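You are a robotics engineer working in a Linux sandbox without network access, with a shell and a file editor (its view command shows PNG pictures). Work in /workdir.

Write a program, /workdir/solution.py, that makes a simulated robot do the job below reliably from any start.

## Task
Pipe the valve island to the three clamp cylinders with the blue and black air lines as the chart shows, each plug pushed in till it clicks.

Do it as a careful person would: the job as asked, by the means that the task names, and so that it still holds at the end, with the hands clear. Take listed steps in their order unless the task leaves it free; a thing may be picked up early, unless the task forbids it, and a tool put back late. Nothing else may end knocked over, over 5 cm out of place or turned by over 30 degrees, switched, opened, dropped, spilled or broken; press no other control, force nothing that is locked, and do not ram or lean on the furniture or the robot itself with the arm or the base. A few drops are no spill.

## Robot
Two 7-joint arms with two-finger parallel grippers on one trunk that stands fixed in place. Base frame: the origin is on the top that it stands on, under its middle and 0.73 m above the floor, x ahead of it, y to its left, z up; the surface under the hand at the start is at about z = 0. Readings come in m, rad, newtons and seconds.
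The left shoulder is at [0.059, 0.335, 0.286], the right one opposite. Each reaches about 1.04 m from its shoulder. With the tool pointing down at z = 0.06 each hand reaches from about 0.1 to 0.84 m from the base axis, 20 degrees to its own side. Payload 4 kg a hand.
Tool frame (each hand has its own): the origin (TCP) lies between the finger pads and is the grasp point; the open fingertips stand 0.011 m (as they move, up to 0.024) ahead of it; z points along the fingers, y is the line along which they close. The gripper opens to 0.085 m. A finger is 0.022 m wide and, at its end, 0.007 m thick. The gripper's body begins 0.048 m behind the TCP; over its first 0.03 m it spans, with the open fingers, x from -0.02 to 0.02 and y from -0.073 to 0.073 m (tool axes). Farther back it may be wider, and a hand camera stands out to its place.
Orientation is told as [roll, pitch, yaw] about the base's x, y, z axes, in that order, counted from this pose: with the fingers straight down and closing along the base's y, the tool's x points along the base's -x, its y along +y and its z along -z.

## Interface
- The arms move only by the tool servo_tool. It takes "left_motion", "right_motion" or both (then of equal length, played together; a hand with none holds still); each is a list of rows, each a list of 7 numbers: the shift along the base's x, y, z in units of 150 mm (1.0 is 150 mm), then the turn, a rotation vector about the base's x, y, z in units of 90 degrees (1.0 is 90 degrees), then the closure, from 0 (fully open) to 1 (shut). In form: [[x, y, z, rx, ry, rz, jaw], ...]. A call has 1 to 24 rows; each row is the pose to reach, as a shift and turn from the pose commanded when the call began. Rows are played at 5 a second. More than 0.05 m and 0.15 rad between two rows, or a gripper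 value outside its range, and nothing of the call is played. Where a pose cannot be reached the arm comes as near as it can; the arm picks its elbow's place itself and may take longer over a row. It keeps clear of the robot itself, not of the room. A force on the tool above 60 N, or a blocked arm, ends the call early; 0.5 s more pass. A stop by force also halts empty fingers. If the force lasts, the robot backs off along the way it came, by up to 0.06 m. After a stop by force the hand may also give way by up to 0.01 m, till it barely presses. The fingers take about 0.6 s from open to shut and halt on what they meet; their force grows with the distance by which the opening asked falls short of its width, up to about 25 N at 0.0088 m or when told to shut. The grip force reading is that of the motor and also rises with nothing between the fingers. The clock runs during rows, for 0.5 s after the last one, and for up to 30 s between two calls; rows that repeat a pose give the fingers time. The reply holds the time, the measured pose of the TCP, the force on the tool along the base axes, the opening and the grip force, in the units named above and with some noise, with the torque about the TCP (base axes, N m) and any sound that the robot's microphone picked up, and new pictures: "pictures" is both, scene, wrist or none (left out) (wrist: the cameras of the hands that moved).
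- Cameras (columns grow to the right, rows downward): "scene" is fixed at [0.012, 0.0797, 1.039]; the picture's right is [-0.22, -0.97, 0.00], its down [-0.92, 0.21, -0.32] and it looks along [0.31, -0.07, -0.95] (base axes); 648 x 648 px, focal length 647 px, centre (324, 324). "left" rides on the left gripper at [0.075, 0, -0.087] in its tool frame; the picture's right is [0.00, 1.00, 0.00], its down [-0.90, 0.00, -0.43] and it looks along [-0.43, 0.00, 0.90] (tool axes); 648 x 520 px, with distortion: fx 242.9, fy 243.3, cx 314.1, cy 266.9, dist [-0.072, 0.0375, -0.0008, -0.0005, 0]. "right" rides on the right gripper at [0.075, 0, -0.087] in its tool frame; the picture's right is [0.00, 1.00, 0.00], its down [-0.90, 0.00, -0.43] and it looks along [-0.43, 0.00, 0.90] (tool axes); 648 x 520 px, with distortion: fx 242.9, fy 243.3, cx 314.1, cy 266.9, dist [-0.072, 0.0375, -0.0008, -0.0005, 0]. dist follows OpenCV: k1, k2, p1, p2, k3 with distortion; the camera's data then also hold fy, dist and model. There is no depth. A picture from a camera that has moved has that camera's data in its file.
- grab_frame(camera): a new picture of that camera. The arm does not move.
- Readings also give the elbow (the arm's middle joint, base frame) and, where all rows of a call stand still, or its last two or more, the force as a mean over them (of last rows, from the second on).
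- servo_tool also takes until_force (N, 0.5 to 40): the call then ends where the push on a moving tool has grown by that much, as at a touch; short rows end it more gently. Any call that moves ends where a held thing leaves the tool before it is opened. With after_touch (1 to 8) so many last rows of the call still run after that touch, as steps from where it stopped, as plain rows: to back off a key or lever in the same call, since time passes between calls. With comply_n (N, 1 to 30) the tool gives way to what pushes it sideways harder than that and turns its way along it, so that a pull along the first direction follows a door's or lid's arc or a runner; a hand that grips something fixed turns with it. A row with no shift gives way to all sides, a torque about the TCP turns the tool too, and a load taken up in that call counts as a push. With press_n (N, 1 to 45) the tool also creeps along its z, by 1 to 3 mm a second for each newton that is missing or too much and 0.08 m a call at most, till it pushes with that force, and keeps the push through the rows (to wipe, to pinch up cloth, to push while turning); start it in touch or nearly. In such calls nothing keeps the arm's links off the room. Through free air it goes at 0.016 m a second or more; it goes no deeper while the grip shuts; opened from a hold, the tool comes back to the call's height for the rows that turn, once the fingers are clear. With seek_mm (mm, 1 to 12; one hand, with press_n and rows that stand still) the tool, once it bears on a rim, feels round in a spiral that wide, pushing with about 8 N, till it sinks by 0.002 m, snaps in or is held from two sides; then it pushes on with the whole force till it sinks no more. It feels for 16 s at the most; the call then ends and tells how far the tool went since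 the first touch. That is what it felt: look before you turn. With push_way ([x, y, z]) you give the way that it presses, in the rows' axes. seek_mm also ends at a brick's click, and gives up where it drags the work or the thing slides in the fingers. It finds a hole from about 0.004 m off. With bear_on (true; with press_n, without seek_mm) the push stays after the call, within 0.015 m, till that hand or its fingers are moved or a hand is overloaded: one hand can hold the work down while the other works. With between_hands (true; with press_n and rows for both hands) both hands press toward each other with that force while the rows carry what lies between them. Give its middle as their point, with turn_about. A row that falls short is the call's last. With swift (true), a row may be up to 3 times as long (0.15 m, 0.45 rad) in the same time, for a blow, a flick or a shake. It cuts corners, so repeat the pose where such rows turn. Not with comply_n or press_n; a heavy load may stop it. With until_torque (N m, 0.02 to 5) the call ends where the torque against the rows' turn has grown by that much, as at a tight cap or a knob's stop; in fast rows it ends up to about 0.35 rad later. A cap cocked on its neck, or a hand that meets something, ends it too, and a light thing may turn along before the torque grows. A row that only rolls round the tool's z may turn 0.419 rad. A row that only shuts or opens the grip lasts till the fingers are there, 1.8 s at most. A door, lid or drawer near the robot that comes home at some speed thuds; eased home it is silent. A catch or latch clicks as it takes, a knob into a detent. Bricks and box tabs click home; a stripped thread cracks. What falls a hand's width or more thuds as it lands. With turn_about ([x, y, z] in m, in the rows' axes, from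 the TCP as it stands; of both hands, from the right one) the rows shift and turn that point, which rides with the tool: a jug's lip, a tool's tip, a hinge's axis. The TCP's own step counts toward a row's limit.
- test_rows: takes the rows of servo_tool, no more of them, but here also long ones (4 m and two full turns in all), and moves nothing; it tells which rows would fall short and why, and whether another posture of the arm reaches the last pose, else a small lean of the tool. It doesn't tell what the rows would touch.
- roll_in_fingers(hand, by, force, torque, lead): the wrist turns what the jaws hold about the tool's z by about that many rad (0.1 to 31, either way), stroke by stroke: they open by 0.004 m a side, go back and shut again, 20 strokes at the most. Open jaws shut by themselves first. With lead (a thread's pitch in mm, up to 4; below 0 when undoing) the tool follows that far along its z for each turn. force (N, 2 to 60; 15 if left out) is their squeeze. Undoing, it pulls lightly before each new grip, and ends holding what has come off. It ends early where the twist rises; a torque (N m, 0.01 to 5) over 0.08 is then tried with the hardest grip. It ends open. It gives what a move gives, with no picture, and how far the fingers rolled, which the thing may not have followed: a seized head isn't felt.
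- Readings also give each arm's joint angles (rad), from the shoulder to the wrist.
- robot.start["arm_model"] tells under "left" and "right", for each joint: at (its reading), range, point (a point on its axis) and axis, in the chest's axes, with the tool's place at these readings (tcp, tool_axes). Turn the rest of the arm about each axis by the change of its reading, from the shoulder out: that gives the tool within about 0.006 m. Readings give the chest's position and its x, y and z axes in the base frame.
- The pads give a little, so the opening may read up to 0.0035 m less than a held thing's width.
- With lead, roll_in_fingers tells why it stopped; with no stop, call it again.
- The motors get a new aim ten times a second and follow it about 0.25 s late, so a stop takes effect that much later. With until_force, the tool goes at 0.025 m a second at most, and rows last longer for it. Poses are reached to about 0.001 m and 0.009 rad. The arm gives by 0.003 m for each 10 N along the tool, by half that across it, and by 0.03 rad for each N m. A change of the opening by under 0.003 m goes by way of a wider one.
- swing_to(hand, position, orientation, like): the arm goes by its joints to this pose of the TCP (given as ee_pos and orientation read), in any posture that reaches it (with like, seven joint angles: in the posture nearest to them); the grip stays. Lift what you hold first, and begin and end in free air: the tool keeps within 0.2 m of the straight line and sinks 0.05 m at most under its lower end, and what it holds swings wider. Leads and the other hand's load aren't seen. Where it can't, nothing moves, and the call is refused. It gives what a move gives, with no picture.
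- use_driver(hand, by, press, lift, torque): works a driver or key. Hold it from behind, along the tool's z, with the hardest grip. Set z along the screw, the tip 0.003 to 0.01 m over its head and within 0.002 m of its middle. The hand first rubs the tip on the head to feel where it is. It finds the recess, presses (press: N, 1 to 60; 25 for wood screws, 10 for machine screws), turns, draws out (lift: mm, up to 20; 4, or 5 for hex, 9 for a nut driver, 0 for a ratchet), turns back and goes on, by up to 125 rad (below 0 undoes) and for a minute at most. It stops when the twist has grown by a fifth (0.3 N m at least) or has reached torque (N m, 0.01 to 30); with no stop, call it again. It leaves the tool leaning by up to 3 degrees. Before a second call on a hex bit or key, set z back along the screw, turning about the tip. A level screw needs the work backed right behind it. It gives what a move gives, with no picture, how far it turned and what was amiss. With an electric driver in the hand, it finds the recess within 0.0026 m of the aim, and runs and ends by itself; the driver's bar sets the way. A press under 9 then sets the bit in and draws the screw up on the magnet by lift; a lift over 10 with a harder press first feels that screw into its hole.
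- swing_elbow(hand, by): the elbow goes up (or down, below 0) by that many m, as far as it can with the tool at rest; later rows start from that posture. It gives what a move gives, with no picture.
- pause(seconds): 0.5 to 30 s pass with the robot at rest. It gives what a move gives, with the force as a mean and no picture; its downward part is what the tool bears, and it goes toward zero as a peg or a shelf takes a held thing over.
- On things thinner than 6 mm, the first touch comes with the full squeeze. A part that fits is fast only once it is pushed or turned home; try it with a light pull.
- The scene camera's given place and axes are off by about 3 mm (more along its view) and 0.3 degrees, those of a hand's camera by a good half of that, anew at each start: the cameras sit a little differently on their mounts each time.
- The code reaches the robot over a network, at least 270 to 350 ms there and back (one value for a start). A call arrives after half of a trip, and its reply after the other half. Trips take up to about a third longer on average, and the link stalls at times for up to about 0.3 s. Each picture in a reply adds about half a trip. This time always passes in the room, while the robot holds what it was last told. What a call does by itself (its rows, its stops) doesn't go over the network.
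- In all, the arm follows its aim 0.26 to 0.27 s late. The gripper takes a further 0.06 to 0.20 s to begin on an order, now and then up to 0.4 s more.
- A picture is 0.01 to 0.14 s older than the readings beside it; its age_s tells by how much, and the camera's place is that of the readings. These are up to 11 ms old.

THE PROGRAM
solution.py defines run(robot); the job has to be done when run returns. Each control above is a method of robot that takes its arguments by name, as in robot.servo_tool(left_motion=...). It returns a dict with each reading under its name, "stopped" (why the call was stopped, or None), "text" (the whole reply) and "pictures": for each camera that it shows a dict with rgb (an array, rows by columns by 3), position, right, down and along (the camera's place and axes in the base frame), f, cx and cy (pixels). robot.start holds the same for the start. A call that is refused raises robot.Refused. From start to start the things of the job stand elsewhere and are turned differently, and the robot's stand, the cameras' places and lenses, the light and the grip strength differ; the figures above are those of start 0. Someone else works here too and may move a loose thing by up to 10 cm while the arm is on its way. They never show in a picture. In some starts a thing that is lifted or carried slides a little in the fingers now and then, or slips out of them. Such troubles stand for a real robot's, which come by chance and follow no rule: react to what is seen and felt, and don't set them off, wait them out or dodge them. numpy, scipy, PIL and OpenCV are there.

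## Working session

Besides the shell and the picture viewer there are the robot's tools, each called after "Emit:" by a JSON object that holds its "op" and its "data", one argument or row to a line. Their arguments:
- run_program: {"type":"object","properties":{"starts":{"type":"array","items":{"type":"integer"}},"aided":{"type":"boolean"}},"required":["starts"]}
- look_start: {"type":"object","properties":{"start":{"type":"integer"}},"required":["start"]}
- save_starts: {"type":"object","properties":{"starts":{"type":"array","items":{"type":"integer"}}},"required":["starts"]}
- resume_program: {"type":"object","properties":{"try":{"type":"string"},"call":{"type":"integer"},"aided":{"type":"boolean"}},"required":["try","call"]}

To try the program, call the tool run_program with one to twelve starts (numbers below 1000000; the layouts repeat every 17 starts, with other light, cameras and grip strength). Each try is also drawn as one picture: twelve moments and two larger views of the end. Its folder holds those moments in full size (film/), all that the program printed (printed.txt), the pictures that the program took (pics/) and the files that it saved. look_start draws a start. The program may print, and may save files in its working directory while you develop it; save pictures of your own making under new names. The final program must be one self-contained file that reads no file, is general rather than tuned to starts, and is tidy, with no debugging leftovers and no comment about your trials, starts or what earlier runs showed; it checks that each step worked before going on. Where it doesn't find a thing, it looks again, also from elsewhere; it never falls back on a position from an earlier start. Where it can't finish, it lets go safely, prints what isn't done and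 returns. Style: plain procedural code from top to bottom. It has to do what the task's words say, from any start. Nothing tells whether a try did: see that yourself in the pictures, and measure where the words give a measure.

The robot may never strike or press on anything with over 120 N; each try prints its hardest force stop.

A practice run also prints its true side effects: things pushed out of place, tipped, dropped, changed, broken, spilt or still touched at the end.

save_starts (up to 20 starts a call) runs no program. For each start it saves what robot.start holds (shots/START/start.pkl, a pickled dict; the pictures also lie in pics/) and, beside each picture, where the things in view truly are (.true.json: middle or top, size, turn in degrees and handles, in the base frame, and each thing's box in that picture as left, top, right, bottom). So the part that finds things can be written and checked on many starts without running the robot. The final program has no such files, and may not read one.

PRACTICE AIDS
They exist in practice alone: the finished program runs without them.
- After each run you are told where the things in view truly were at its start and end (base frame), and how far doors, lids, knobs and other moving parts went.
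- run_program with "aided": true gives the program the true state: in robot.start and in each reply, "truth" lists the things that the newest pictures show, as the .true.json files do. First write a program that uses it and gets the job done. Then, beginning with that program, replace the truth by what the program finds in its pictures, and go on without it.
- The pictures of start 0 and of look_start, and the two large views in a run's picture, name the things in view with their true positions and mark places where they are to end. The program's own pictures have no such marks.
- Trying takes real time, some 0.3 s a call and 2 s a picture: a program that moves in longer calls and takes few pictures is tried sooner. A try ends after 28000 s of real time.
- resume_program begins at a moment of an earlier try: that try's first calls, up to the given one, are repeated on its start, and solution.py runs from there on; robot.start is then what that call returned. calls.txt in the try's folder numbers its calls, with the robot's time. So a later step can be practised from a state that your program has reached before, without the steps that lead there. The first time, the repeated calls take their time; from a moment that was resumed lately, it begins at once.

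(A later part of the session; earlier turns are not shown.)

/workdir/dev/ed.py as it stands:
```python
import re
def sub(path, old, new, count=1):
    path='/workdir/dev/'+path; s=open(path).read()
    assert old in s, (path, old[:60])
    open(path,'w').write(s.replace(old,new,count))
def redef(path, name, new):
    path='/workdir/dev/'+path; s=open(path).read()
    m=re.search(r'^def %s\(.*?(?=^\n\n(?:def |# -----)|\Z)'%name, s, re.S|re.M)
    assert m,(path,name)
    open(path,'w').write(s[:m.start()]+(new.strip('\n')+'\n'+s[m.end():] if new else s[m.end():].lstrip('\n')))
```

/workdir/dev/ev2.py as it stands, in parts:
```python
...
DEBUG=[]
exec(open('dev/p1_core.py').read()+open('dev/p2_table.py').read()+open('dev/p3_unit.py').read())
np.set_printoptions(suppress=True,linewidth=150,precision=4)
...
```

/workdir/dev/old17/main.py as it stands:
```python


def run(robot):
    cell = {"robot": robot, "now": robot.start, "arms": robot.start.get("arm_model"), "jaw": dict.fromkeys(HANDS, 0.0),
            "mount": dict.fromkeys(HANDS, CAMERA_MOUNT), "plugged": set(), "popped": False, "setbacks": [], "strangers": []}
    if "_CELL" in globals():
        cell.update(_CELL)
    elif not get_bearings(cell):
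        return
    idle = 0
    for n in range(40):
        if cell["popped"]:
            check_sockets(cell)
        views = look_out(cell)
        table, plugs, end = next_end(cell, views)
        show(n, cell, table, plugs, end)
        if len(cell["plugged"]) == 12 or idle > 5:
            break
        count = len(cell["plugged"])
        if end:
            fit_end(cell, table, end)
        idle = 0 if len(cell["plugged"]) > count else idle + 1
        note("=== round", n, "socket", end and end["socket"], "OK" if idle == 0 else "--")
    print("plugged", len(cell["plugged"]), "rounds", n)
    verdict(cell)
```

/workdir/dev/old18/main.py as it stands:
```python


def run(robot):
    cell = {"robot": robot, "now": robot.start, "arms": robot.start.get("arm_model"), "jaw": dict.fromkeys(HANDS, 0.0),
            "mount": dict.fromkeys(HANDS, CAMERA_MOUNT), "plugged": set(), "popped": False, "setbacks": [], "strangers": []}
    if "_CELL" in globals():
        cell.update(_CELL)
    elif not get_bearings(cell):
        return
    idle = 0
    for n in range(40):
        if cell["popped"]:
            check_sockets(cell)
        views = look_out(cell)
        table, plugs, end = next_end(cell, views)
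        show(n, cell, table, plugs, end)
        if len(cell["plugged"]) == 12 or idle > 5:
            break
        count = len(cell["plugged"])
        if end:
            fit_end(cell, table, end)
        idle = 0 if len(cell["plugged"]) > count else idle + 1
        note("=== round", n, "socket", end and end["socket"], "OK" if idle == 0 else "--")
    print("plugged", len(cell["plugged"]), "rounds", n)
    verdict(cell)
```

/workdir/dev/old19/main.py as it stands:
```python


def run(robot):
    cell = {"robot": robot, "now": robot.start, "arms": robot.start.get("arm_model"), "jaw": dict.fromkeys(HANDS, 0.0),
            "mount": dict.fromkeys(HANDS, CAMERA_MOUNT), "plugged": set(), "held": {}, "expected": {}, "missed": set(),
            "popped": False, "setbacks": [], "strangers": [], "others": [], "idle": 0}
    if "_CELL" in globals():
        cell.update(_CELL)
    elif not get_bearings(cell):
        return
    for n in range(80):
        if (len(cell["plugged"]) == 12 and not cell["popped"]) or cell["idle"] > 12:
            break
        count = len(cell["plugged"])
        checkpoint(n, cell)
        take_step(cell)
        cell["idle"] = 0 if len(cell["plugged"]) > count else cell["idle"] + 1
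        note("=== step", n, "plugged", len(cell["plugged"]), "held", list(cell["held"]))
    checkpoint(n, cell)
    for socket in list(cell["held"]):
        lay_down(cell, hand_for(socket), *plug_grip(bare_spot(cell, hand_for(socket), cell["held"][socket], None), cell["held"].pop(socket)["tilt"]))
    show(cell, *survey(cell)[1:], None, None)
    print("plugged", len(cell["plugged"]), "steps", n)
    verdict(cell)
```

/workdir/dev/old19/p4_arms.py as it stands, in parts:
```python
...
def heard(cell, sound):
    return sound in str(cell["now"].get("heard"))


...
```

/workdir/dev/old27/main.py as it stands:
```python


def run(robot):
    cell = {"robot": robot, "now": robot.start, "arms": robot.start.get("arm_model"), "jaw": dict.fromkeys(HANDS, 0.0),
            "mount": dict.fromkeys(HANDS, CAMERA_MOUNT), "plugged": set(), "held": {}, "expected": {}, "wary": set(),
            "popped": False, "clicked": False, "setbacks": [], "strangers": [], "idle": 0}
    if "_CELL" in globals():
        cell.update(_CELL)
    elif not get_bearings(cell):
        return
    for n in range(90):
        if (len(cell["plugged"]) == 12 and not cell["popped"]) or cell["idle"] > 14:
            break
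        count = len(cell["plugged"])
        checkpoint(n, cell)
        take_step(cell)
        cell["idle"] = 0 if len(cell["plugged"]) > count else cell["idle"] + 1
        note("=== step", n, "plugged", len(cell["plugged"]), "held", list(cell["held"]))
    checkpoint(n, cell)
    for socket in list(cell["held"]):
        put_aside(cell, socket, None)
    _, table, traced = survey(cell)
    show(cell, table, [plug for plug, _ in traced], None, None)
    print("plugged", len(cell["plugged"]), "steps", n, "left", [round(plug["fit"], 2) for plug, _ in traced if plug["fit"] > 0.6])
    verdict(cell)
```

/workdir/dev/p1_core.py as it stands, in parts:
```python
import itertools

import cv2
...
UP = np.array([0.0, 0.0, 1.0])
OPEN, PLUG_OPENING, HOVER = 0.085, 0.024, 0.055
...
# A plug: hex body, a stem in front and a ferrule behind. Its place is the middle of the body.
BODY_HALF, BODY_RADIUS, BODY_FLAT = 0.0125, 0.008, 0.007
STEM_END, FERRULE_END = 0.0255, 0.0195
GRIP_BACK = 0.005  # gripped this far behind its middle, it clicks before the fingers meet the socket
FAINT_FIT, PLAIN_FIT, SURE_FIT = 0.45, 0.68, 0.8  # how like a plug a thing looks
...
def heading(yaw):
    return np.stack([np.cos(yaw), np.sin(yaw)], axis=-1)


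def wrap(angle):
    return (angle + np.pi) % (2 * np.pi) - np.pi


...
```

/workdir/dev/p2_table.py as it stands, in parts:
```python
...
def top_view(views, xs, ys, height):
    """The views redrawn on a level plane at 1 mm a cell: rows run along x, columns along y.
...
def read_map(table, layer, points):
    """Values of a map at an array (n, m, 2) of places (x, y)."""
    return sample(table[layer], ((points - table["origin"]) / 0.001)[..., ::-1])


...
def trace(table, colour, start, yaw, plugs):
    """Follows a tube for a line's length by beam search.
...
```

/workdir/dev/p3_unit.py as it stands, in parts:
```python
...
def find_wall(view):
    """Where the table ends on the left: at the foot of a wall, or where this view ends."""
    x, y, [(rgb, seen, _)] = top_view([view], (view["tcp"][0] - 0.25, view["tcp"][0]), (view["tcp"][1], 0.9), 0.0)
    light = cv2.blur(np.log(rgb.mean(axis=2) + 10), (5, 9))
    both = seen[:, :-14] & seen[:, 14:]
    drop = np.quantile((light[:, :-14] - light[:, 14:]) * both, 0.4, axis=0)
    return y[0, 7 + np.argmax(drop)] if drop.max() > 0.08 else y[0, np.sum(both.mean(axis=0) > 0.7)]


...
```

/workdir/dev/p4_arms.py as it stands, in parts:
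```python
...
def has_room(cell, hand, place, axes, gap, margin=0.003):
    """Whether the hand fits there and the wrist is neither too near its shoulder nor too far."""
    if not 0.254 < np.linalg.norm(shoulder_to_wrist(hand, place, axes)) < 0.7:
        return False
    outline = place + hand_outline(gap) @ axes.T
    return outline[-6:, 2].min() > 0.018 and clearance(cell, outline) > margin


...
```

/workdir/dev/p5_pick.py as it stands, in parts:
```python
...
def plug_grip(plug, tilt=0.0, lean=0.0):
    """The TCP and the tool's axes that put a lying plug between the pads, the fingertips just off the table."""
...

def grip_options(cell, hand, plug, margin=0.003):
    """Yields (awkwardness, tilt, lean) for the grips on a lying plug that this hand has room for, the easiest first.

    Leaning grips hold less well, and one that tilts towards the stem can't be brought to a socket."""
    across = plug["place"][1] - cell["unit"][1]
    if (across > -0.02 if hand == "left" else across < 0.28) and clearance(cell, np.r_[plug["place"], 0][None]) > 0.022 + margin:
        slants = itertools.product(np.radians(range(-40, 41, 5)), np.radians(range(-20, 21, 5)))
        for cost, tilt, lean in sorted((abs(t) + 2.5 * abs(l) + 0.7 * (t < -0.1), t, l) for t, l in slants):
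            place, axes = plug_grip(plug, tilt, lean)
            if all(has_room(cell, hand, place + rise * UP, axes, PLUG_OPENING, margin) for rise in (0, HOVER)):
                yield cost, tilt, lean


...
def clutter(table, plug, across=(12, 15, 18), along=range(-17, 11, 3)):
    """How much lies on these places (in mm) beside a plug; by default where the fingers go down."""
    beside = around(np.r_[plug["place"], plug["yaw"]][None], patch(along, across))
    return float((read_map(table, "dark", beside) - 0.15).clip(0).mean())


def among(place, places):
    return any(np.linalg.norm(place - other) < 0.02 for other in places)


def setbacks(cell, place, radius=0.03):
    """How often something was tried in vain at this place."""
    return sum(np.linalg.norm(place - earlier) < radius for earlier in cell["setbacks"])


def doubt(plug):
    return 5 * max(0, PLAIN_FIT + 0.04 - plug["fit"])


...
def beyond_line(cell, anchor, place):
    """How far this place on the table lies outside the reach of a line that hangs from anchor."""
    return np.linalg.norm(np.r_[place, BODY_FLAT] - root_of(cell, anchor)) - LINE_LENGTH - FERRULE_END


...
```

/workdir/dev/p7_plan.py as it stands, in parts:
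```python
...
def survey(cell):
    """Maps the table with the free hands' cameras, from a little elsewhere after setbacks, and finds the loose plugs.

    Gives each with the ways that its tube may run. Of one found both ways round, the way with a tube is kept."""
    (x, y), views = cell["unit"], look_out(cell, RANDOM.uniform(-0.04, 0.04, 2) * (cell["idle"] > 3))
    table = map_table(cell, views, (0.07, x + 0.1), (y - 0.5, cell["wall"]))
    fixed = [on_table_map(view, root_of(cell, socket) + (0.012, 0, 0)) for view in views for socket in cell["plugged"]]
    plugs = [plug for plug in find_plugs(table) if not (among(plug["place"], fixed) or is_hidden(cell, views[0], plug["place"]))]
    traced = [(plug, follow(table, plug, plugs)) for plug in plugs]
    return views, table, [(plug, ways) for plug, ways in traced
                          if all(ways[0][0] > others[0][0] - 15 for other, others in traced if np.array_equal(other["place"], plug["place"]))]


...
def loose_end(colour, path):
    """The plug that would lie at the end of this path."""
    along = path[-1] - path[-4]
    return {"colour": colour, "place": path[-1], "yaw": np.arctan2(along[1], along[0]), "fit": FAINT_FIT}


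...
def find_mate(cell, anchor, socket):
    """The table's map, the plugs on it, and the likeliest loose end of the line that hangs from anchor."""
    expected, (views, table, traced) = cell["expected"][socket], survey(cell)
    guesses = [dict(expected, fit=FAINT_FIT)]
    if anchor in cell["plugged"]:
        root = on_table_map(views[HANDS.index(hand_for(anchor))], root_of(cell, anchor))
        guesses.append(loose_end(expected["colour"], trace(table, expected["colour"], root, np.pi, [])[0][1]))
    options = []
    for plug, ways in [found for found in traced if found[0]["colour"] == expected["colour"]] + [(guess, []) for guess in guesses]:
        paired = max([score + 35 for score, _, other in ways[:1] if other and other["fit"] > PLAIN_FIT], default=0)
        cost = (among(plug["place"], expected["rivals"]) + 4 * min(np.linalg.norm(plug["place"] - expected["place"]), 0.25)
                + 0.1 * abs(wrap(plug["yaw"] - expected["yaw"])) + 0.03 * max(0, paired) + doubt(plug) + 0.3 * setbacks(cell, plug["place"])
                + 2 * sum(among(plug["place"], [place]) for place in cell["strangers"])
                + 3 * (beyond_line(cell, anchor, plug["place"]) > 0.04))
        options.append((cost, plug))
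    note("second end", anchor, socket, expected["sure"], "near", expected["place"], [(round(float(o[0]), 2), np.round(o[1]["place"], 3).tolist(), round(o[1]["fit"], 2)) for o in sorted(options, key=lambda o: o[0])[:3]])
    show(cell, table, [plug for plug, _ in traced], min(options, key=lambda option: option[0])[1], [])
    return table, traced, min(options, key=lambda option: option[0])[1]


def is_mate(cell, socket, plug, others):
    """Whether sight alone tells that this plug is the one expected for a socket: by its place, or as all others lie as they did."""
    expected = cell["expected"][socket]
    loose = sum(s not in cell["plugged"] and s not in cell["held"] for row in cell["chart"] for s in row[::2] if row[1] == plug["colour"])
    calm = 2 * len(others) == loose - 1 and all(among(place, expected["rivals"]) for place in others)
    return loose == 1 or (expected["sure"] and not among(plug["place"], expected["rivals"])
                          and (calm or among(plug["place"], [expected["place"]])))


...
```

```bash
cd /workdir; awk '/^depth/{n++} n==1' runs/028_start26/log.txt | head -12 | cut -c1-170; grep -c snag runs/028_start26/log.txt
```

```text
depth [1.9963, 0.3473, -0.211] [-0.8, -0.8, 1.5] 0.0158 True
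  #8 270s (3.0) servo   r p[0.4587, -0.066, 0.0579] o[0, 0, 0] F[0.5, 0.5, 0.2] g0.0265 e-0.20  
  #9 272s (3.5) servo   r p[0.4572, -0.0671, 0.1079] o[0, 0, 0] F[0.3, -0.1, -0.2] g0.0268 e-0.22  
  #10 274s (4.3) swing   r p[0.354, -0.0663, 0.0997] o[0, 0, 0] F[0.6, -1.1, 0.2] g0.0268 e-0.22  
  #11 275s (2.8) servo   r p[0.3539, -0.0656, 0.1004] o[0, 0, 0] F[-0.1, -0.3, 0.4] g0.0851 e-0.22  
  #12 285s (10.4) servo  {'until_force': 4} r p[0.3507, -0.0653, 0.3218] o[0, 0, 0] F[0.6, -0.6, 0.0] g0.0851 e-0.29  
=== step 0 plugged 6 held []
  #13 287s (2.1) swing   r p[0.3041, -0.2324, 0.3204] o[0, 0, -14] F[0.2, 1.0, 1.0] g0.0851 e-0.36  
  #14 290s (1.8) swing   l p[0.3034, 0.1879, 0.3195] o[0, 0, 14] F[0.5, -0.1, -1.3] g0.0265 e0.34  
  #15 291s (2.8) servo pic2  l p[0.3035, 0.188, 0.3196] o[0, 0, 14] F[-0.2, 0.2, -0.7] g0.0849 e0.34 r p[0.3041, -0.2324, 0.3204] o[0, 0, -14] F[-0.1, 0.3, 0.0] g0.0851 e
first end [(-3.11, ('6', 'B IN'), [0.238, 0.107], 0.85), (-3.1, ('B IN', '6'), [0.376, -0.314], 0.86), (-3.0, ('1', 'A IN'), [0.238, 0.107], 0.85)]
survey call 15
0
```

```bash
cd /workdir; cat > dev/final.py <<'E'
import glob,re,ast,builtins,sys
src=''.join(open(f).read() for f in sorted(glob.glob('/workdir/dev/p[1-8]_*.py'))+['/workdir/dev/main.py'])
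src=''.join(l for l in src.splitlines(True) if not re.match(r'\s*(note|show|checkpoint)\(',l))
out=sys.argv[1] if len(sys.argv)>1 else '/workdir/solution.py'
open(out,'w').write(src)
tree=ast.parse(src)
top={n.name for n in tree.body if isinstance(n,ast.FunctionDef)}|{t.id for n in tree.body if isinstance(n,ast.Assign) for x in n.targets for t in ast.walk(x) if isinstance(t,ast.Name)}
imports={'itertools','cv2','np','Rotation'}
loads={n.id for n in ast.walk(tree) if isinstance(n,ast.Name) and isinstance(n.ctx,ast.Load)}
print('unused top',top-loads-{'run'})
for f in [n for n in tree.body if isinstance(n,ast.FunctionDef)]:
    st={n.id for n in ast.walk(f) if isinstance(n,ast.Name) and isinstance(n.ctx,ast.Store)}|{a.arg for n in ast.walk(f) if isinstance(n,ast.arguments) for a in n.args+([n.kwarg] if n.kwarg else [])}|{n.name for n in ast.walk(f) if isinstance(n,ast.FunctionDef) and n is not f}
    ld={n.id for n in ast.walk(f) if isinstance(n,ast.Name) and isinstance(n.ctx,ast.Load)}
    if st-ld-{'_'}: print(f.name,'unused',st-ld-{'_'})
    if ld-st-top-imports-set(dir(builtins)): print(f.name,'UNDEFINED',ld-st-top-imports-set(dir(builtins)))
    if st&top: print(f.name,'shadows',st&top)
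L=src.splitlines(); print(len(L),'lines; over 130:',[i+1 for i,l in enumerate(L) if len(l)>130])
E
python3 dev/final.py /tmp/final.py; awk 'length>130{print NR": "$0}' /tmp/final.py
```

```text
unused top {'BODY_RADIUS', 'STEM_END'}
find_wall unused {'x'}
1215 lines; over 130: [706, 720, 781, 983, 1014, 1060, 1063, 1071, 1073, 1145]
706:     spot = next((spot for spot in spots if all(has_room(cell, hand, spot + rise * UP, axes, PLUG_OPENING) for rise in (0, HOVER))), place)
720:     beside, ahead = clutter(table, plug, range(11, 21, 3), range(-25, 26, 3)), clutter(table, plug, range(0, 16, 3), range(31, 44, 3))
781:         cost = (0.3 * ahead - 0.3 * aside + 0.1 * setbacks(cell, spot["place"]) - read_map(table, "seen", spot["place"][None, None])[0, 0]
983:                           if all(ways[0][0] > others[0][0] - 15 for other, others in traced if np.array_equal(other["place"], plug["place"]))]
1014:     loop = heading(np.linspace(np.pi / 2, 3 * np.pi / 2, 80)) * (0.15, (high - low) / 2) + (cell["unit"][0] - 0.05, (high + low) / 2)
1060:     for plug, ways in [found for found in traced if found[0]["colour"] == expected["colour"]] + [(guess, []) for guess in guesses]:
1063:                 + 0.1 * abs(wrap(plug["yaw"] - expected["yaw"])) + 0.03 * max(0, paired) + doubt(plug) + 0.3 * setbacks(cell, plug["place"])
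1071:     """Whether sight alone tells that this plug is the one expected for a socket: by its place, or as all others lie as they did."""
1073:     loose = sum(s not in cell["plugged"] and s not in cell["held"] for row in cell["chart"] for s in row[::2] if row[1] == plug["colour"])
1145:     anchors = [s for s in cell["held"] or sorted(cell["plugged"]) if partner[s] not in cell["plugged"] and partner[s] not in cell["held"]]
```

```bash
cd /workdir; python3 - <<'E'
exec(open('/workdir/dev/ed.py').read())
sub('p1_core.py','import itertools\n','''"""Pipes the valve island to the clamp cylinders as the chart shows.

The hands' cameras find the unit, read the chart and map the lines on the table. Line by line, each hand takes one
end; the left one plugs its end into the valve and the right one into the cylinder, each till the click is heard.
"""
import itertools
''')
sub('p1_core.py','''BODY_HALF, BODY_RADIUS, BODY_FLAT = 0.0125, 0.008, 0.007
STEM_END, FERRULE_END = 0.0255, 0.0195
''','''BODY_HALF, BODY_FLAT, FERRULE_END = 0.0125, 0.007, 0.0195
''')
sub('p3_unit.py','    x, y, [(rgb, seen, _)] = top_view([view]','    _, y, [(rgb, seen, _)] = top_view([view]')
sub('p5_pick.py','''    spot = next((spot for spot in spots if all(has_room(cell, hand, spot + rise * UP, axes, PLUG_OPENING) for rise in (0, HOVER))), place)
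''','''    spot = next((spot for spot in spots if can_land(cell, hand, spot, axes)), place)
''')
sub('p5_pick.py','''def grip_options(''','''def can_land(cell, hand, place, axes, margin=0.003):
    return all(has_room(cell, hand, place + rise * UP, axes, PLUG_OPENING, margin) for rise in (0, HOVER))


def grip_options(''')
sub('p5_pick.py','''            place, axes = plug_grip(plug, tilt, lean)
            if all(has_room(cell, hand, place + rise * UP, axes, PLUG_OPENING, margin) for rise in (0, HOVER)):
''','''            if can_land(cell, hand, *plug_grip(plug, tilt, lean), margin):
''')
sub('p5_pick.py','''    beside, ahead = clutter(table, plug, range(11, 21, 3), range(-25, 26, 3)), clutter(table, plug, range(0, 16, 3), range(31, 44, 3))
''','''    beside = clutter(table, plug, range(11, 21, 3), range(-25, 26, 3))
    ahead = clutter(table, plug, range(0, 16, 3), range(31, 44, 3))
''')
sub('p5_pick.py','''        cost = (0.3 * ahead - 0.3 * aside + 0.1 * setbacks(cell, spot["place"]) - read_map(table, "seen", spot["place"][None, None])[0, 0]
                + 10 * clutter(table, spot, range(0, 28, 3), range(-25, 45, 3)))
''','''        cost = (0.3 * (ahead - aside) + 10 * clutter(table, spot, range(0, 28, 3), range(-25, 45, 3))
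                + 0.1 * setbacks(cell, spot["place"]) - read_map(table, "seen", spot["place"][None, None])[0, 0])
''')
sub('p7_plan.py','''    return views, table, [(plug, ways) for plug, ways in traced
                          if all(ways[0][0] > others[0][0] - 15 for other, others in traced if np.array_equal(other["place"], plug["place"]))]
''','''    best = [max(ways[0][0] for twin, ways in traced if np.array_equal(twin["place"], plug["place"])) for plug in plugs]
    return views, table, [(plug, ways) for (plug, ways), score in zip(traced, best) if ways[0][0] > score - 15]
''')
sub('p7_plan.py','''    loop = heading(np.linspace(np.pi / 2, 3 * np.pi / 2, 80)) * (0.15, (high - low) / 2) + (cell["unit"][0] - 0.05, (high + low) / 2)
''','''    half_circle = heading(np.linspace(np.pi / 2, 3 * np.pi / 2, 80))
    loop = half_circle * (0.15, (high - low) / 2) + (cell["unit"][0] - 0.05, (high + low) / 2)
''')
sub('p7_plan.py','''    guesses = [dict(expected, fit=FAINT_FIT)]
''','''    candidates = [(plug, ways) for plug, ways in traced if plug["colour"] == expected["colour"]]
    candidates.append((dict(expected, fit=FAINT_FIT), []))
''')
sub('p7_plan.py','''        guesses.append(loose_end(expected["colour"], trace(table, expected["colour"], root, np.pi, [])[0][1]))
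''','''        candidates.append((loose_end(expected["colour"], trace(table, expected["colour"], root, np.pi, [])[0][1]), []))
''')
sub('p7_plan.py','''    for plug, ways in [found for found in traced if found[0]["colour"] == expected["colour"]] + [(guess, []) for guess in guesses]:
''','''    for plug, ways in candidates:
''')
sub('p7_plan.py','''        cost = (among(plug["place"], expected["rivals"]) + 4 * min(np.linalg.norm(plug["place"] - expected["place"]), 0.25)
                + 0.1 * abs(wrap(plug["yaw"] - expected["yaw"])) + 0.03 * max(0, paired) + doubt(plug) + 0.3 * setbacks(cell, plug["place"])
                + 2 * sum(among(plug["place"], [place]) for place in cell["strangers"])
                + 3 * (beyond_line(cell, anchor, plug["place"]) > 0.04))
        options.append((cost, plug))
''','''        place = plug["place"]
        moved = 4 * min(np.linalg.norm(place - expected["place"]), 0.25) + 0.1 * abs(wrap(plug["yaw"] - expected["yaw"]))
        foreign = (among(place, expected["rivals"]) + 0.03 * max(0, paired) + 3 * (beyond_line(cell, anchor, place) > 0.04)
                   + 2 * sum(among(place, [stranger]) for stranger in cell["strangers"]))
        options.append((moved + foreign + doubt(plug) + 0.3 * setbacks(cell, place), plug))
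''')
sub('p7_plan.py','"""Whether sight alone tells that this plug is the one expected for a socket: by its place, or as all others lie as they did."""','"""Whether sight alone tells that this is the plug for a socket: by its place, or as all others lie as they did."""')
sub('p7_plan.py','''    loose = sum(s not in cell["plugged"] and s not in cell["held"] for row in cell["chart"] for s in row[::2] if row[1] == plug["colour"])
''','''    loose = sum(is_loose(cell, end) for row in cell["chart"] for end in row[::2] if row[1] == plug["colour"])
''')
sub('p7_plan.py','''def is_mate(''','''def is_loose(cell, socket):
    return socket not in cell["plugged"] and socket not in cell["held"]


def is_mate(''')
sub('p7_plan.py','''    anchors = [s for s in cell["held"] or sorted(cell["plugged"]) if partner[s] not in cell["plugged"] and partner[s] not in cell["held"]]
''','''    anchors = [socket for socket in cell["held"] or sorted(cell["plugged"]) if is_loose(cell, partner[socket])]
''')
E
python3 dev/final.py /tmp/final.py; awk 'length>125' /tmp/final.py | wc -l; dev/build.sh dev/main.py
```

```text
unused top set()
1229 lines; over 130: []
16
1319 solution.py
```

Emit:
{"op": "run_program", "data": {
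  "starts": [101,116,120,126,144,157,184,203]
}}

```text
start 101: the program ran to its end; ended at 576 s after 231 calls; force stops 0; side effects: none; picture: runs/029_start101/film.png
truly, at the start (base frame, m): blue air line middle [0.181, -0.036, 0.003]; blue air plug middle [0.198, 0.232, 0.007], turned -8.0 degrees; blue air plug middle [0.18, -0.305, 0.007], turned 178.0 degrees; black air line middle [0.21, 0.075, 0.003]; black air plug middle [0.162, 0.339, 0.007], turned 5.0 degrees; black air plug middle [0.264, -0.188, 0.007], turned -168.0 degrees; black air line middle [0.269, -0.083, 0.003]; black air plug middle [0.307, 0.184, 0.007], turned -8.0 degrees; black air plug middle [0.233, -0.351, 0.007], turned 173.0 degrees; blue air line middle [0.385, -0.044, 0.005]; blue air plug middle [0.464, 0.213, 0.007], turned -21.0 degrees; blue air plug middle [0.339, -0.308, 0.007], turned 171.0 degrees; black air line middle [0.432, 0.036, 0.003]; black air plug middle [0.41, 0.305, 0.007], turned -1.0 degrees; black air plug middle [0.451, -0.234, 0.007], turned -175.0 degrees; blue air line middle [0.381, 0.035, 0.003]
truly, at the end (base frame, m): blue air line middle [0.359, -0.085, 0.02]; blue air plug middle [0.47, 0.057, 0.042], turned -90.0 degrees; blue air plug middle [0.47, -0.242, 0.042], turned -91.0 degrees; black air line middle [0.367, -0.087, 0.02]; black air plug middle [0.47, 0.094, 0.042], turned -89.0 degrees; black air plug middle [0.47, -0.279, 0.042], turned -90.0 degrees; black air line middle [0.352, 0.04, 0.017]; black air plug middle [0.47, 0.205, 0.042], turned -90.0 degrees; black air plug middle [0.47, -0.104, 0.042], turned -90.0 degrees; blue air line middle [0.356, -0.006, 0.016]; blue air plug middle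 [0.47, 0.168, 0.042], turned -90.0 degrees; blue air plug middle [0.47, -0.154, 0.042], turned -90.0 degrees; black air line middle [0.365, -0.034, 0.017]; black air plug middle [0.47, 0.02, 0.042], turned -90.0 degrees; black air plug middle [0.47, -0.191, 0.042], turned -90.0 degrees; blue air line middle [0.397, 0.062, 0.031]
All six lines are piped as the chart shows, and each plug has clicked.

start 116: the program ran to its end; ended at 736 s after 294 calls; force stops 0; side effects: none; picture: runs/029_start116/film.png
truly, at the start (base frame, m): blue air line middle [0.246, -0.245, 0.004]; blue air plug middle [0.243, 0.024, 0.007], turned 2.0 degrees; blue air plug middle [0.244, -0.514, 0.007], turned 179.0 degrees; black air line middle [0.234, -0.119, 0.003]; black air plug middle [0.278, 0.148, 0.007], turned -9.0 degrees; black air plug middle [0.197, -0.385, 0.007], turned 173.0 degrees; black air line middle [0.352, -0.234, 0.003]; black air plug middle [0.288, 0.027, 0.007], turned 14.0 degrees; black air plug middle [0.417, -0.496, 0.007], turned -166.0 degrees; blue air line middle [0.373, -0.083, 0.003]; blue air plug middle [0.379, 0.186, 0.007], turned -4.0 degrees; blue air plug middle [0.344, -0.351, 0.007], turned 170.0 degrees; black air line middle [0.464, -0.169, 0.003]; black air plug middle [0.464, 0.101, 0.007], turned 0.0 degrees; black air plug middle [0.464, -0.439, 0.007], turned -180.0 degrees; blue air line middle [0.424, -0.047, 0.003]
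truly, at the end (base frame, m): blue air line middle [0.356, -0.079, 0.021]; blue air plug middle [0.47, 0.068, 0.042], turned -90.0 degrees; blue air plug middle [0.47, -0.255, 0.042], turned -88.0 degrees; black air line middle [0.348, -0.046, 0.02]; black air plug middle [0.47, 0.105, 0.042], turned -90.0 degrees; black air plug middle [0.47, -0.204, 0.042], turned -90.0 degrees; black air line middle [0.367, -0.183, 0.018]; black air plug middle [0.47, -0.006, 0.042], turned -90.0 degrees; black air plug middle [0.47, -0.379, 0.042], turned -90.0 degrees; blue air line middle [0.358, -0.172, 0.014]; blue air plug middle [0.47, -0.043, 0.042], turned -90.0 degrees; blue air plug middle [0.47, -0.342, 0.042], turned -90.0 degrees; black air line middle [0.367, -0.191, 0.037]; black air plug middle [0.47, -0.08, 0.042], turned -91.0 degrees; black air plug middle [0.47, -0.291, 0.042], turned -90.0 degrees; blue air line middle [0.362, -0.081, 0.02]
All six lines are piped as the chart shows, and each plug has clicked.

start 120: the program ran to its end; ended at 569 s after 234 calls; force stops 0; side effects: none; picture: runs/029_start120/film.png
truly, at the start (base frame, m): blue air line middle [0.263, 0.043, 0.003]; blue air plug middle [0.218, 0.292, 0.007], turned 32.0 degrees; blue air plug middle [0.239, -0.216, 0.007], turned -170.0 degrees; black air line middle [0.33, 0.086, 0.003]; black air plug middle [0.334, 0.356, 0.007], turned 0.0 degrees; black air plug middle [0.327, -0.184, 0.007], turned 179.0 degrees; black air line middle [0.248, -0.064, 0.003]; black air plug middle [0.194, 0.199, 0.007], turned 8.0 degrees; black air plug middle [0.301, -0.328, 0.007], turned -169.0 degrees; blue air line middle [0.387, 0.039, 0.004]; blue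 air plug middle [0.286, 0.284, 0.007], turned 42.0 degrees; blue air plug middle [0.47, -0.216, 0.007], turned -154.0 degrees; black air line middle [0.364, -0.082, 0.003]; black air plug middle [0.371, 0.188, 0.007], turned -1.0 degrees; black air plug middle [0.368, -0.352, 0.007], turned -179.0 degrees; blue air line middle [0.437, -0.028, 0.003]
truly, at the end (base frame, m): blue air line middle [0.35, -0.08, 0.02]; blue air plug middle [0.47, 0.057, 0.042], turned -90.0 degrees; blue air plug middle [0.47, -0.242, 0.042], turned -91.0 degrees; black air line middle [0.368, -0.092, 0.019]; black air plug middle [0.47, 0.094, 0.042], turned -90.0 degrees; black air plug middle [0.47, -0.279, 0.042], turned -90.0 degrees; black air line middle [0.336, -0.089, 0.02]; black air plug middle [0.47, 0.02, 0.042], turned -90.0 degrees; black air plug middle [0.47, -0.191, 0.042], turned -90.0 degrees; blue air line middle [0.353, 0.01, 0.017]; blue air plug middle [0.47, 0.168, 0.042], turned -90.0 degrees; blue air plug middle [0.47, -0.154, 0.042], turned 89.0 degrees; black air line middle [0.352, 0.06, 0.017]; black air plug middle [0.47, 0.205, 0.042], turned -90.0 degrees; black air plug middle [0.47, -0.103, 0.042], turned -90.0 degrees; blue air line middle [0.355, -0.004, 0.018]
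All six lines are piped as the chart shows, and each plug has clicked.

start 126: the program ran to its end; ended at 662 s after 260 calls; force stops 0; side effects: none; picture: runs/029_start126/film.png
truly, at the start (base frame, m): blue air line middle [0.135, 0.026, 0.003]; blue air plug middle [0.142, 0.296, 0.007], turned -2.0 degrees; blue air plug middle [0.128, -0.244, 0.007], turned 178.0 degrees; black air line middle [0.206, 0.081, 0.003]; black air plug middle [0.201, 0.351, 0.007], turned 1.0 degrees; black air plug middle [0.212, -0.189, 0.007], turned -179.0 degrees; black air line middle [0.27, -0.143, 0.003]; black air plug middle [0.25, 0.126, 0.007], turned 5.0 degrees; black air plug middle [0.292, -0.412, 0.007], turned -176.0 degrees; blue air line middle [0.393, -0.1, 0.003]; blue air plug middle [0.398, 0.17, 0.007], turned 0.0 degrees; blue air plug middle [0.387, -0.37, 0.007], turned 179.0 degrees; black air line middle [0.346, 0.05, 0.003]; black air plug middle [0.36, 0.319, 0.007], turned -3.0 degrees; black air plug middle [0.322, -0.217, 0.007], turned 170.0 degrees; blue air line middle [0.329, -0.023, 0.006]
truly, at the end (base frame, m): blue air line middle [0.303, 0.007, 0.02]; blue air plug middle [0.42, 0.168, 0.042], turned -90.0 degrees; blue air plug middle [0.42, -0.154, 0.042], turned -90.0 degrees; black air line middle [0.318, -0.086, 0.024]; black air plug middle [0.42, 0.094, 0.042], turned -90.0 degrees; black air plug middle [0.42, -0.279, 0.042], turned -89.0 degrees; black air line middle [0.3, 0.048, 0.017]; black air plug middle [0.42, 0.205, 0.042], turned -90.0 degrees; black air plug middle [0.42, -0.104, 0.042], turned -90.0 degrees; blue air line middle [0.312, -0.015, 0.016]; blue air plug middle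 [0.42, 0.131, 0.042], turned -89.0 degrees; blue air plug middle [0.42, -0.067, 0.042], turned -90.0 degrees; black air line middle [0.296, -0.07, 0.02]; black air plug middle [0.42, 0.02, 0.042], turned -90.0 degrees; black air plug middle [0.42, -0.191, 0.042], turned -90.0 degrees; blue air line middle [0.308, -0.08, 0.016]
All six lines are piped as the chart shows, and each plug has clicked.

start 144: the program ran to its end; ended at 667 s after 269 calls; force stops 0; side effects: none; picture: runs/029_start144/film.png
truly, at the start (base frame, m): blue air line middle [0.17, -0.15, 0.003]; blue air plug middle [0.199, 0.102, 0.007], turned -33.0 degrees; blue air plug middle [0.185, -0.413, 0.007], turned 172.0 degrees; black air line middle [0.198, -0.022, 0.003]; black air plug middle [0.239, 0.246, 0.007], turned -7.0 degrees; black air plug middle [0.157, -0.289, 0.007], turned 171.0 degrees; black air line middle [0.208, -0.058, 0.003]; black air plug middle [0.182, 0.208, 0.007], turned 0.0 degrees; black air plug middle [0.243, -0.325, 0.007], turned -175.0 degrees; blue air line middle [0.374, 0.04, 0.003]; blue air plug middle [0.35, 0.308, 0.007], turned 5.0 degrees; blue air plug middle [0.411, -0.227, 0.007], turned -171.0 degrees; black air line middle [0.311, -0.113, 0.003]; black air plug middle [0.322, 0.157, 0.007], turned -2.0 degrees; black air plug middle [0.299, -0.382, 0.007], turned 178.0 degrees; blue air line middle [0.4, -0.041, 0.003]
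truly, at the end (base frame, m): blue air line middle [0.3, -0.043, 0.019]; blue air plug middle [0.42, 0.118, 0.042], turned -90.0 degrees; blue air plug middle [0.42, -0.204, 0.042], turned -90.0 degrees; black air line middle [0.298, -0.002, 0.02]; black air plug middle [0.42, 0.155, 0.042], turned -90.0 degrees; black air plug middle [0.42, -0.154, 0.042], turned -89.0 degrees; black air line middle [0.289, -0.125, 0.018]; black air plug middle [0.42, -0.03, 0.042], turned -90.0 degrees; black air plug middle [0.42, -0.242, 0.042], turned -90.0 degrees; blue air line middle [0.299, -0.139, 0.017]; blue air plug middle [0.42, 0.007, 0.042], turned -90.0 degrees; blue air plug middle [0.42, -0.293, 0.042], turned -90.0 degrees; black air line middle [0.318, -0.142, 0.02]; black air plug middle [0.42, 0.044, 0.042], turned -90.0 degrees; black air plug middle [0.42, -0.329, 0.042], turned -90.0 degrees; blue air line middle [0.299, -0.032, 0.02]
All six lines are piped as the chart shows, and each plug has clicked.

start 157: the program ran to its end; ended at 624 s after 257 calls; force stops 0; side effects: none; picture: runs/029_start157/film.png
truly, at the start (base frame, m): blue air line middle [0.201, 0.155, 0.003]; blue air plug middle [0.246, 0.421, 0.007], turned -10.0 degrees; blue air plug middle [0.156, -0.111, 0.007], turned 170.0 degrees; black air line middle [0.283, 0.095, 0.003]; black air plug middle [0.307, 0.364, 0.007], turned -5.0 degrees; black air plug middle [0.261, -0.174, 0.007], turned 175.0 degrees; black air line middle [0.402, -0.046, 0.003]; black air plug middle [0.456, 0.216, 0.007], turned -12.0 degrees; black air plug middle [0.346, -0.308, 0.007], turned 171.0 degrees; blue air line middle [0.459, 0.178, 0.003]; blue air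 plug middle [0.462, 0.448, 0.007], turned -1.0 degrees; blue air plug middle [0.455, -0.092, 0.007], turned 179.0 degrees; black air line middle [0.387, 0.011, 0.004]; black air plug middle [0.408, 0.278, 0.007], turned -11.0 degrees; black air plug middle [0.385, -0.256, 0.007], turned 171.0 degrees; blue air line middle [0.38, 0.071, 0.004]
truly, at the end (base frame, m): blue air line middle [0.333, 0.138, 0.019]; blue air plug middle [0.469, 0.231, 0.042], turned -91.0 degrees; blue air plug middle [0.47, 0.034, 0.042], turned -90.0 degrees; black air line middle [0.366, 0.008, 0.022]; black air plug middle [0.47, 0.194, 0.042], turned -90.0 degrees; black air plug middle [0.47, -0.179, 0.042], turned -90.0 degrees; black air line middle [0.339, -0.009, 0.016]; black air plug middle [0.47, 0.12, 0.042], turned -90.0 degrees; black air plug middle [0.47, -0.092, 0.042], turned -90.0 degrees; blue air line middle [0.4, 0.095, 0.029]; blue air plug middle [0.47, 0.268, 0.042], turned -91.0 degrees; blue air plug middle [0.47, -0.054, 0.042], turned -90.0 degrees; black air line middle [0.415, 0.131, 0.037]; black air plug middle [0.47, 0.305, 0.042], turned -89.0 degrees; black air plug middle [0.47, -0.004, 0.042], turned -90.0 degrees; blue air line middle [0.395, 0.029, 0.027]
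All six lines are piped as the chart shows, and each plug has clicked.

start 184: the program ran to its end; ended at 666 s after 274 calls; force stops 0; side effects: none; picture: runs/029_start184/film.png
truly, at the start (base frame, m): blue air line middle [0.246, -0.245, 0.004]; blue air plug middle [0.243, 0.024, 0.007], turned 2.0 degrees; blue air plug middle [0.244, -0.514, 0.007], turned 179.0 degrees; black air line middle [0.234, -0.119, 0.003]; black air plug middle [0.278, 0.148, 0.007], turned -9.0 degrees; black air plug middle [0.197, -0.385, 0.007], turned 173.0 degrees; black air line middle [0.352, -0.234, 0.003]; black air plug middle [0.288, 0.027, 0.007], turned 14.0 degrees; black air plug middle [0.417, -0.496, 0.007], turned -166.0 degrees; blue air line middle [0.373, -0.083, 0.003]; blue air plug middle [0.379, 0.186, 0.007], turned -4.0 degrees; blue air plug middle [0.344, -0.351, 0.007], turned 170.0 degrees; black air line middle [0.464, -0.169, 0.003]; black air plug middle [0.464, 0.101, 0.007], turned 0.0 degrees; black air plug middle [0.464, -0.439, 0.007], turned -180.0 degrees; blue air line middle [0.424, -0.047, 0.003]
truly, at the end (base frame, m): blue air line middle [0.352, -0.093, 0.018]; blue air plug middle [0.47, 0.068, 0.042], turned -90.0 degrees; blue air plug middle [0.47, -0.254, 0.042], turned -90.0 degrees; black air line middle [0.349, -0.049, 0.02]; black air plug middle [0.47, 0.105, 0.042], turned -90.0 degrees; black air plug middle [0.47, -0.203, 0.042], turned -91.0 degrees; black air line middle [0.362, -0.189, 0.019]; black air plug middle [0.47, -0.006, 0.042], turned -90.0 degrees; black air plug middle [0.47, -0.379, 0.042], turned -90.0 degrees; blue air line middle [0.358, -0.181, 0.015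]; blue air plug middle [0.47, -0.043, 0.042], turned -90.0 degrees; blue air plug middle [0.47, -0.342, 0.042], turned -90.0 degrees; black air line middle [0.341, -0.197, 0.015]; black air plug middle [0.47, -0.08, 0.042], turned -90.0 degrees; black air plug middle [0.47, -0.291, 0.042], turned -90.0 degrees; blue air line middle [0.361, -0.103, 0.024]
All six lines are piped as the chart shows, and each plug has clicked.

start 203: the program ran to its end; ended at 694 s after 273 calls; force stops 0; side effects: none; picture: runs/029_start203/film.png
truly, at the start (base frame, m): blue air line middle [0.181, -0.036, 0.003]; blue air plug middle [0.198, 0.232, 0.007], turned -8.0 degrees; blue air plug middle [0.18, -0.305, 0.007], turned 178.0 degrees; black air line middle [0.21, 0.075, 0.003]; black air plug middle [0.162, 0.339, 0.007], turned 5.0 degrees; black air plug middle [0.264, -0.188, 0.007], turned -168.0 degrees; black air line middle [0.269, -0.083, 0.003]; black air plug middle [0.307, 0.184, 0.007], turned -8.0 degrees; black air plug middle [0.233, -0.351, 0.007], turned 173.0 degrees; blue air line middle [0.385, -0.044, 0.005]; blue air plug middle [0.464, 0.213, 0.007], turned -21.0 degrees; blue air plug middle [0.339, -0.308, 0.007], turned 171.0 degrees; black air line middle [0.432, 0.036, 0.003]; black air plug middle [0.41, 0.305, 0.007], turned -1.0 degrees; black air plug middle [0.451, -0.234, 0.007], turned -175.0 degrees; blue air line middle [0.381, 0.035, 0.003]
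truly, at the end (base frame, m): blue air line middle [0.357, -0.08, 0.018]; blue air plug middle [0.47, 0.057, 0.042], turned -90.0 degrees; blue air plug middle [0.47, -0.242, 0.042], turned -90.0 degrees; black air line middle [0.371, -0.079, 0.021]; black air plug middle [0.47, 0.094, 0.042], turned -90.0 degrees; black air plug middle [0.47, -0.279, 0.042], turned -90.0 degrees; black air line middle [0.354, 0.036, 0.017]; black air plug middle [0.47, 0.205, 0.042], turned -89.0 degrees; black air plug middle [0.47, -0.104, 0.042], turned -90.0 degrees; blue air line middle [0.36, -0.008, 0.016]; blue air plug middle [0.47, 0.168, 0.042], turned -90.0 degrees; blue air plug middle [0.47, -0.154, 0.042], turned -90.0 degrees; black air line middle [0.363, -0.044, 0.014]; black air plug middle [0.47, 0.02, 0.042], turned -90.0 degrees; black air plug middle [0.47, -0.192, 0.042], turned -90.0 degrees; blue air line middle [0.353, -0.015, 0.021]
All six lines are piped as the chart shows, and each plug has clicked.
```

```bash
cd /workdir; for s in 101 116 120 126 144 157 184 203; do python3 dev/story.py 029_start$s | tr '|' '\n' | grep -E "^029|FAIL|slip|STOP#[0-9]* [^s]|POP|notseen|False|snag|refused|lay|MISS.*MISS" | cut -c1-170; done; python3 -c "
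import cv2,glob
f=sorted(glob.glob('runs/029_start157/pics/*_left.png'))[-1]
cv2.imwrite('v/a.png',cv2.hconcat([cv2.imread(f)[::-1,::-1],cv2.imread(f.replace('left','right'))[::-1,::-1]]))"
```

```text
029_start101
 11#90 snag snag S(2) ok 
029_start116
 22#221 S(B OUT tilt -5 roll 0) MISS-13,1.2,-1.7 STOP#227 seek-6,-1,5F slipped B OUT
029_start120
 17#147 B(6) h0.33,-0.02,109 L17 PICKFAIL z1 gap4
029_start126
 9#83 M(A OUT 3) h0.40,0.16,90t0/-15 PICKFAIL z7 gap0
 18#165 M(C IN 4) h0.20,0.35,90t0/20 PICKFAIL z5 gap3
 20#185 refused refused S(4 tilt 40 roll 0) MISS-13,0.8,-1.0 STOP#199 seek-3,-2,-0F wiggle True ok
029_start144
 18#168 M(2 B OUT) h0.19,-0.41,-97t0/-20 L14 PICKFAIL z3 gap11
19#177 M(2 B OUT) h0.19,-0.41,-95t0/-20 PICKFAIL z3 gap11
029_start157
029_start184
 18#173 M(B OUT 2) h0.24,0.02,93 L24 g-5/18/16.1 STOP#181 PICKFAIL z12 gap0
 24#232 M(1 A IN) h0.20,-0.38,-92t0/-20 L15 g-6/25/14.1 PICKFAIL z71 gap0
029_start203
 6#54 STOP#56 S(6) ok slipped B IN
11#97 M(B OUT 2) h0.39,0.09,78 L43 PICKFAIL z-0 gap25
```

View /workdir/v/a.png

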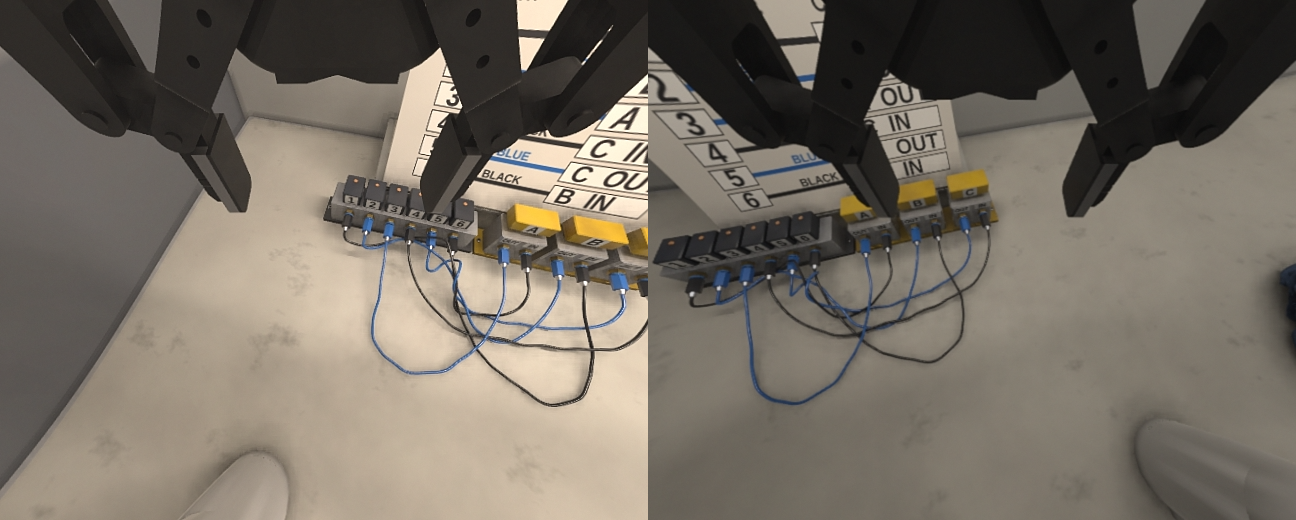

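```bash
cd /workdir; python3 dev/final.py; python3 -m py_compile solution.py; cp solution.py dev/final_v1.py; grep -nEi "debug|note\(|show\(|pickle|open\(|truth|trial|_CELL|todo" solution.py; grep -n "print(" solution.py; grep -n "#" solution.py | grep -v -- "# -----" | cut -c1-170; sed -n '/^def let_go/,/^def holds_plug/p;/^def run/,$p' solution.py
```

```text
unused top set()
1229 lines; over 130: []
173:def rate_cells(rgb, seen):
193:        for name, values in rate_cells(rgb, seen & ~off_table(cell, x, y)).items():
1201:        print(f"Not done: the {colour} line from valve port {valve} to {port}.")
1203:        print("All six lines are piped as the chart shows, and each plug has clicked.")
1216:        print("Not done: no line is fitted, as the valve island or its chart could not be made out.")
20:# A plug: hex body, a stem in front and a ferrule behind. Its place is the middle of the body.
22:GRIP_BACK = 0.005  # gripped this far behind its middle, it clicks before the fingers meet the socket
23:FAINT_FIT, PLAIN_FIT, SURE_FIT = 0.45, 0.68, 0.8  # how like a plug a thing looks
27:# The unit, measured from the mouths of its sockets (x) and the middle of cylinder B (y).
35:BEFORE, ABOVE = np.array([-0.025, 0, 0]), np.array([-0.033, 0, 0.05])  # the way to a socket, from the seated plug
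37:MOST_STEPS, PATIENCE = 120, 24  # steps in all, and steps in a row without a new plug in its socket
529:    if np.linalg.norm(arm) < 0.28:  # the arm folds this tightly only in a straight move
695:    slant = (plug["place"] - camera[:2]) @ heading(plug["yaw"]) / camera[2]  # seen aslant, the ferrule hides part of the body
1151:        unplug(cell, socket)  # in case it has stayed there
1209:            "plugged": set(),  # sockets whose plug has clicked
1210:            "held": {},  # by socket: the grip on the plug that is on its way there
1211:            "expected": {},  # by socket: where its plug should lie
1212:            "wary": set(),  # hands that may have caught another tube
1213:            "setbacks": [], "strangers": [],  # places of attempts, and of plugs that proved to be another line's
def let_go(cell, hand):
    """Opens the fingers and draws them up off the plug.

    If they may have caught another tube, they open wide where that is slack and have to rise freely from there."""
    wary = hand in cell["wary"]
    cell["wary"].discard(hand)
    slide(cell, hand, gap=PLUG_OPENING + 0.002)
    tcp, turn = tool_pose(cell["now"], hand)
    slide(cell, hand, tcp + (0.05 if wary else 0.08) * (UP - turn[2, 1] * turn[:, 1]))
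    low = np.array([cell["unit"][0] - 0.12, min(tcp[1], cell["wall"] - 0.14), 0.1])
    for twist in (0.0, 1.0, -1.0) if wary else ():
        swing(cell, hand, low, tool_axes(twist))
        slide(cell, hand, gap=OPEN)
        if slide(cell, hand, tcp_of(cell, hand) + 0.22 * UP, until_force=4):
            break


def holds_plug(cell, hand):
def run(robot):
    cell = {"robot": robot, "now": robot.start, "arms": robot.start["arm_model"],
            "jaw": dict.fromkeys(HANDS, 0.0), "mount": dict.fromkeys(HANDS, CAMERA_MOUNT),
            "plugged": set(),  # sockets whose plug has clicked
            "held": {},  # by socket: the grip on the plug that is on its way there
            "expected": {},  # by socket: where its plug should lie
            "wary": set(),  # hands that may have caught another tube
            "setbacks": [], "strangers": [],  # places of attempts, and of plugs that proved to be another line's
            "clicked": False, "popped": False, "idle": 0}
    if not get_bearings(cell):
        print("Not done: no line is fitted, as the valve island or its chart could not be made out.")
        return
    for _ in range(MOST_STEPS):
        count = len(cell["plugged"])
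        take_step(cell)
        cell["idle"] = 0 if len(cell["plugged"]) > count else cell["idle"] + 1
        if count < len(cell["plugged"]) == len(SOCKET_Y):
            cell["popped"] |= any(plug["fit"] > SURE_FIT for plug, _ in survey(cell)[2])
        if cell["idle"] > PATIENCE or (len(cell["plugged"]) == len(SOCKET_Y) and not cell["popped"]):
            break
    for socket in list(cell["held"]):
        put_aside(cell, socket, None)
    look_out(cell)
    report(cell)
```

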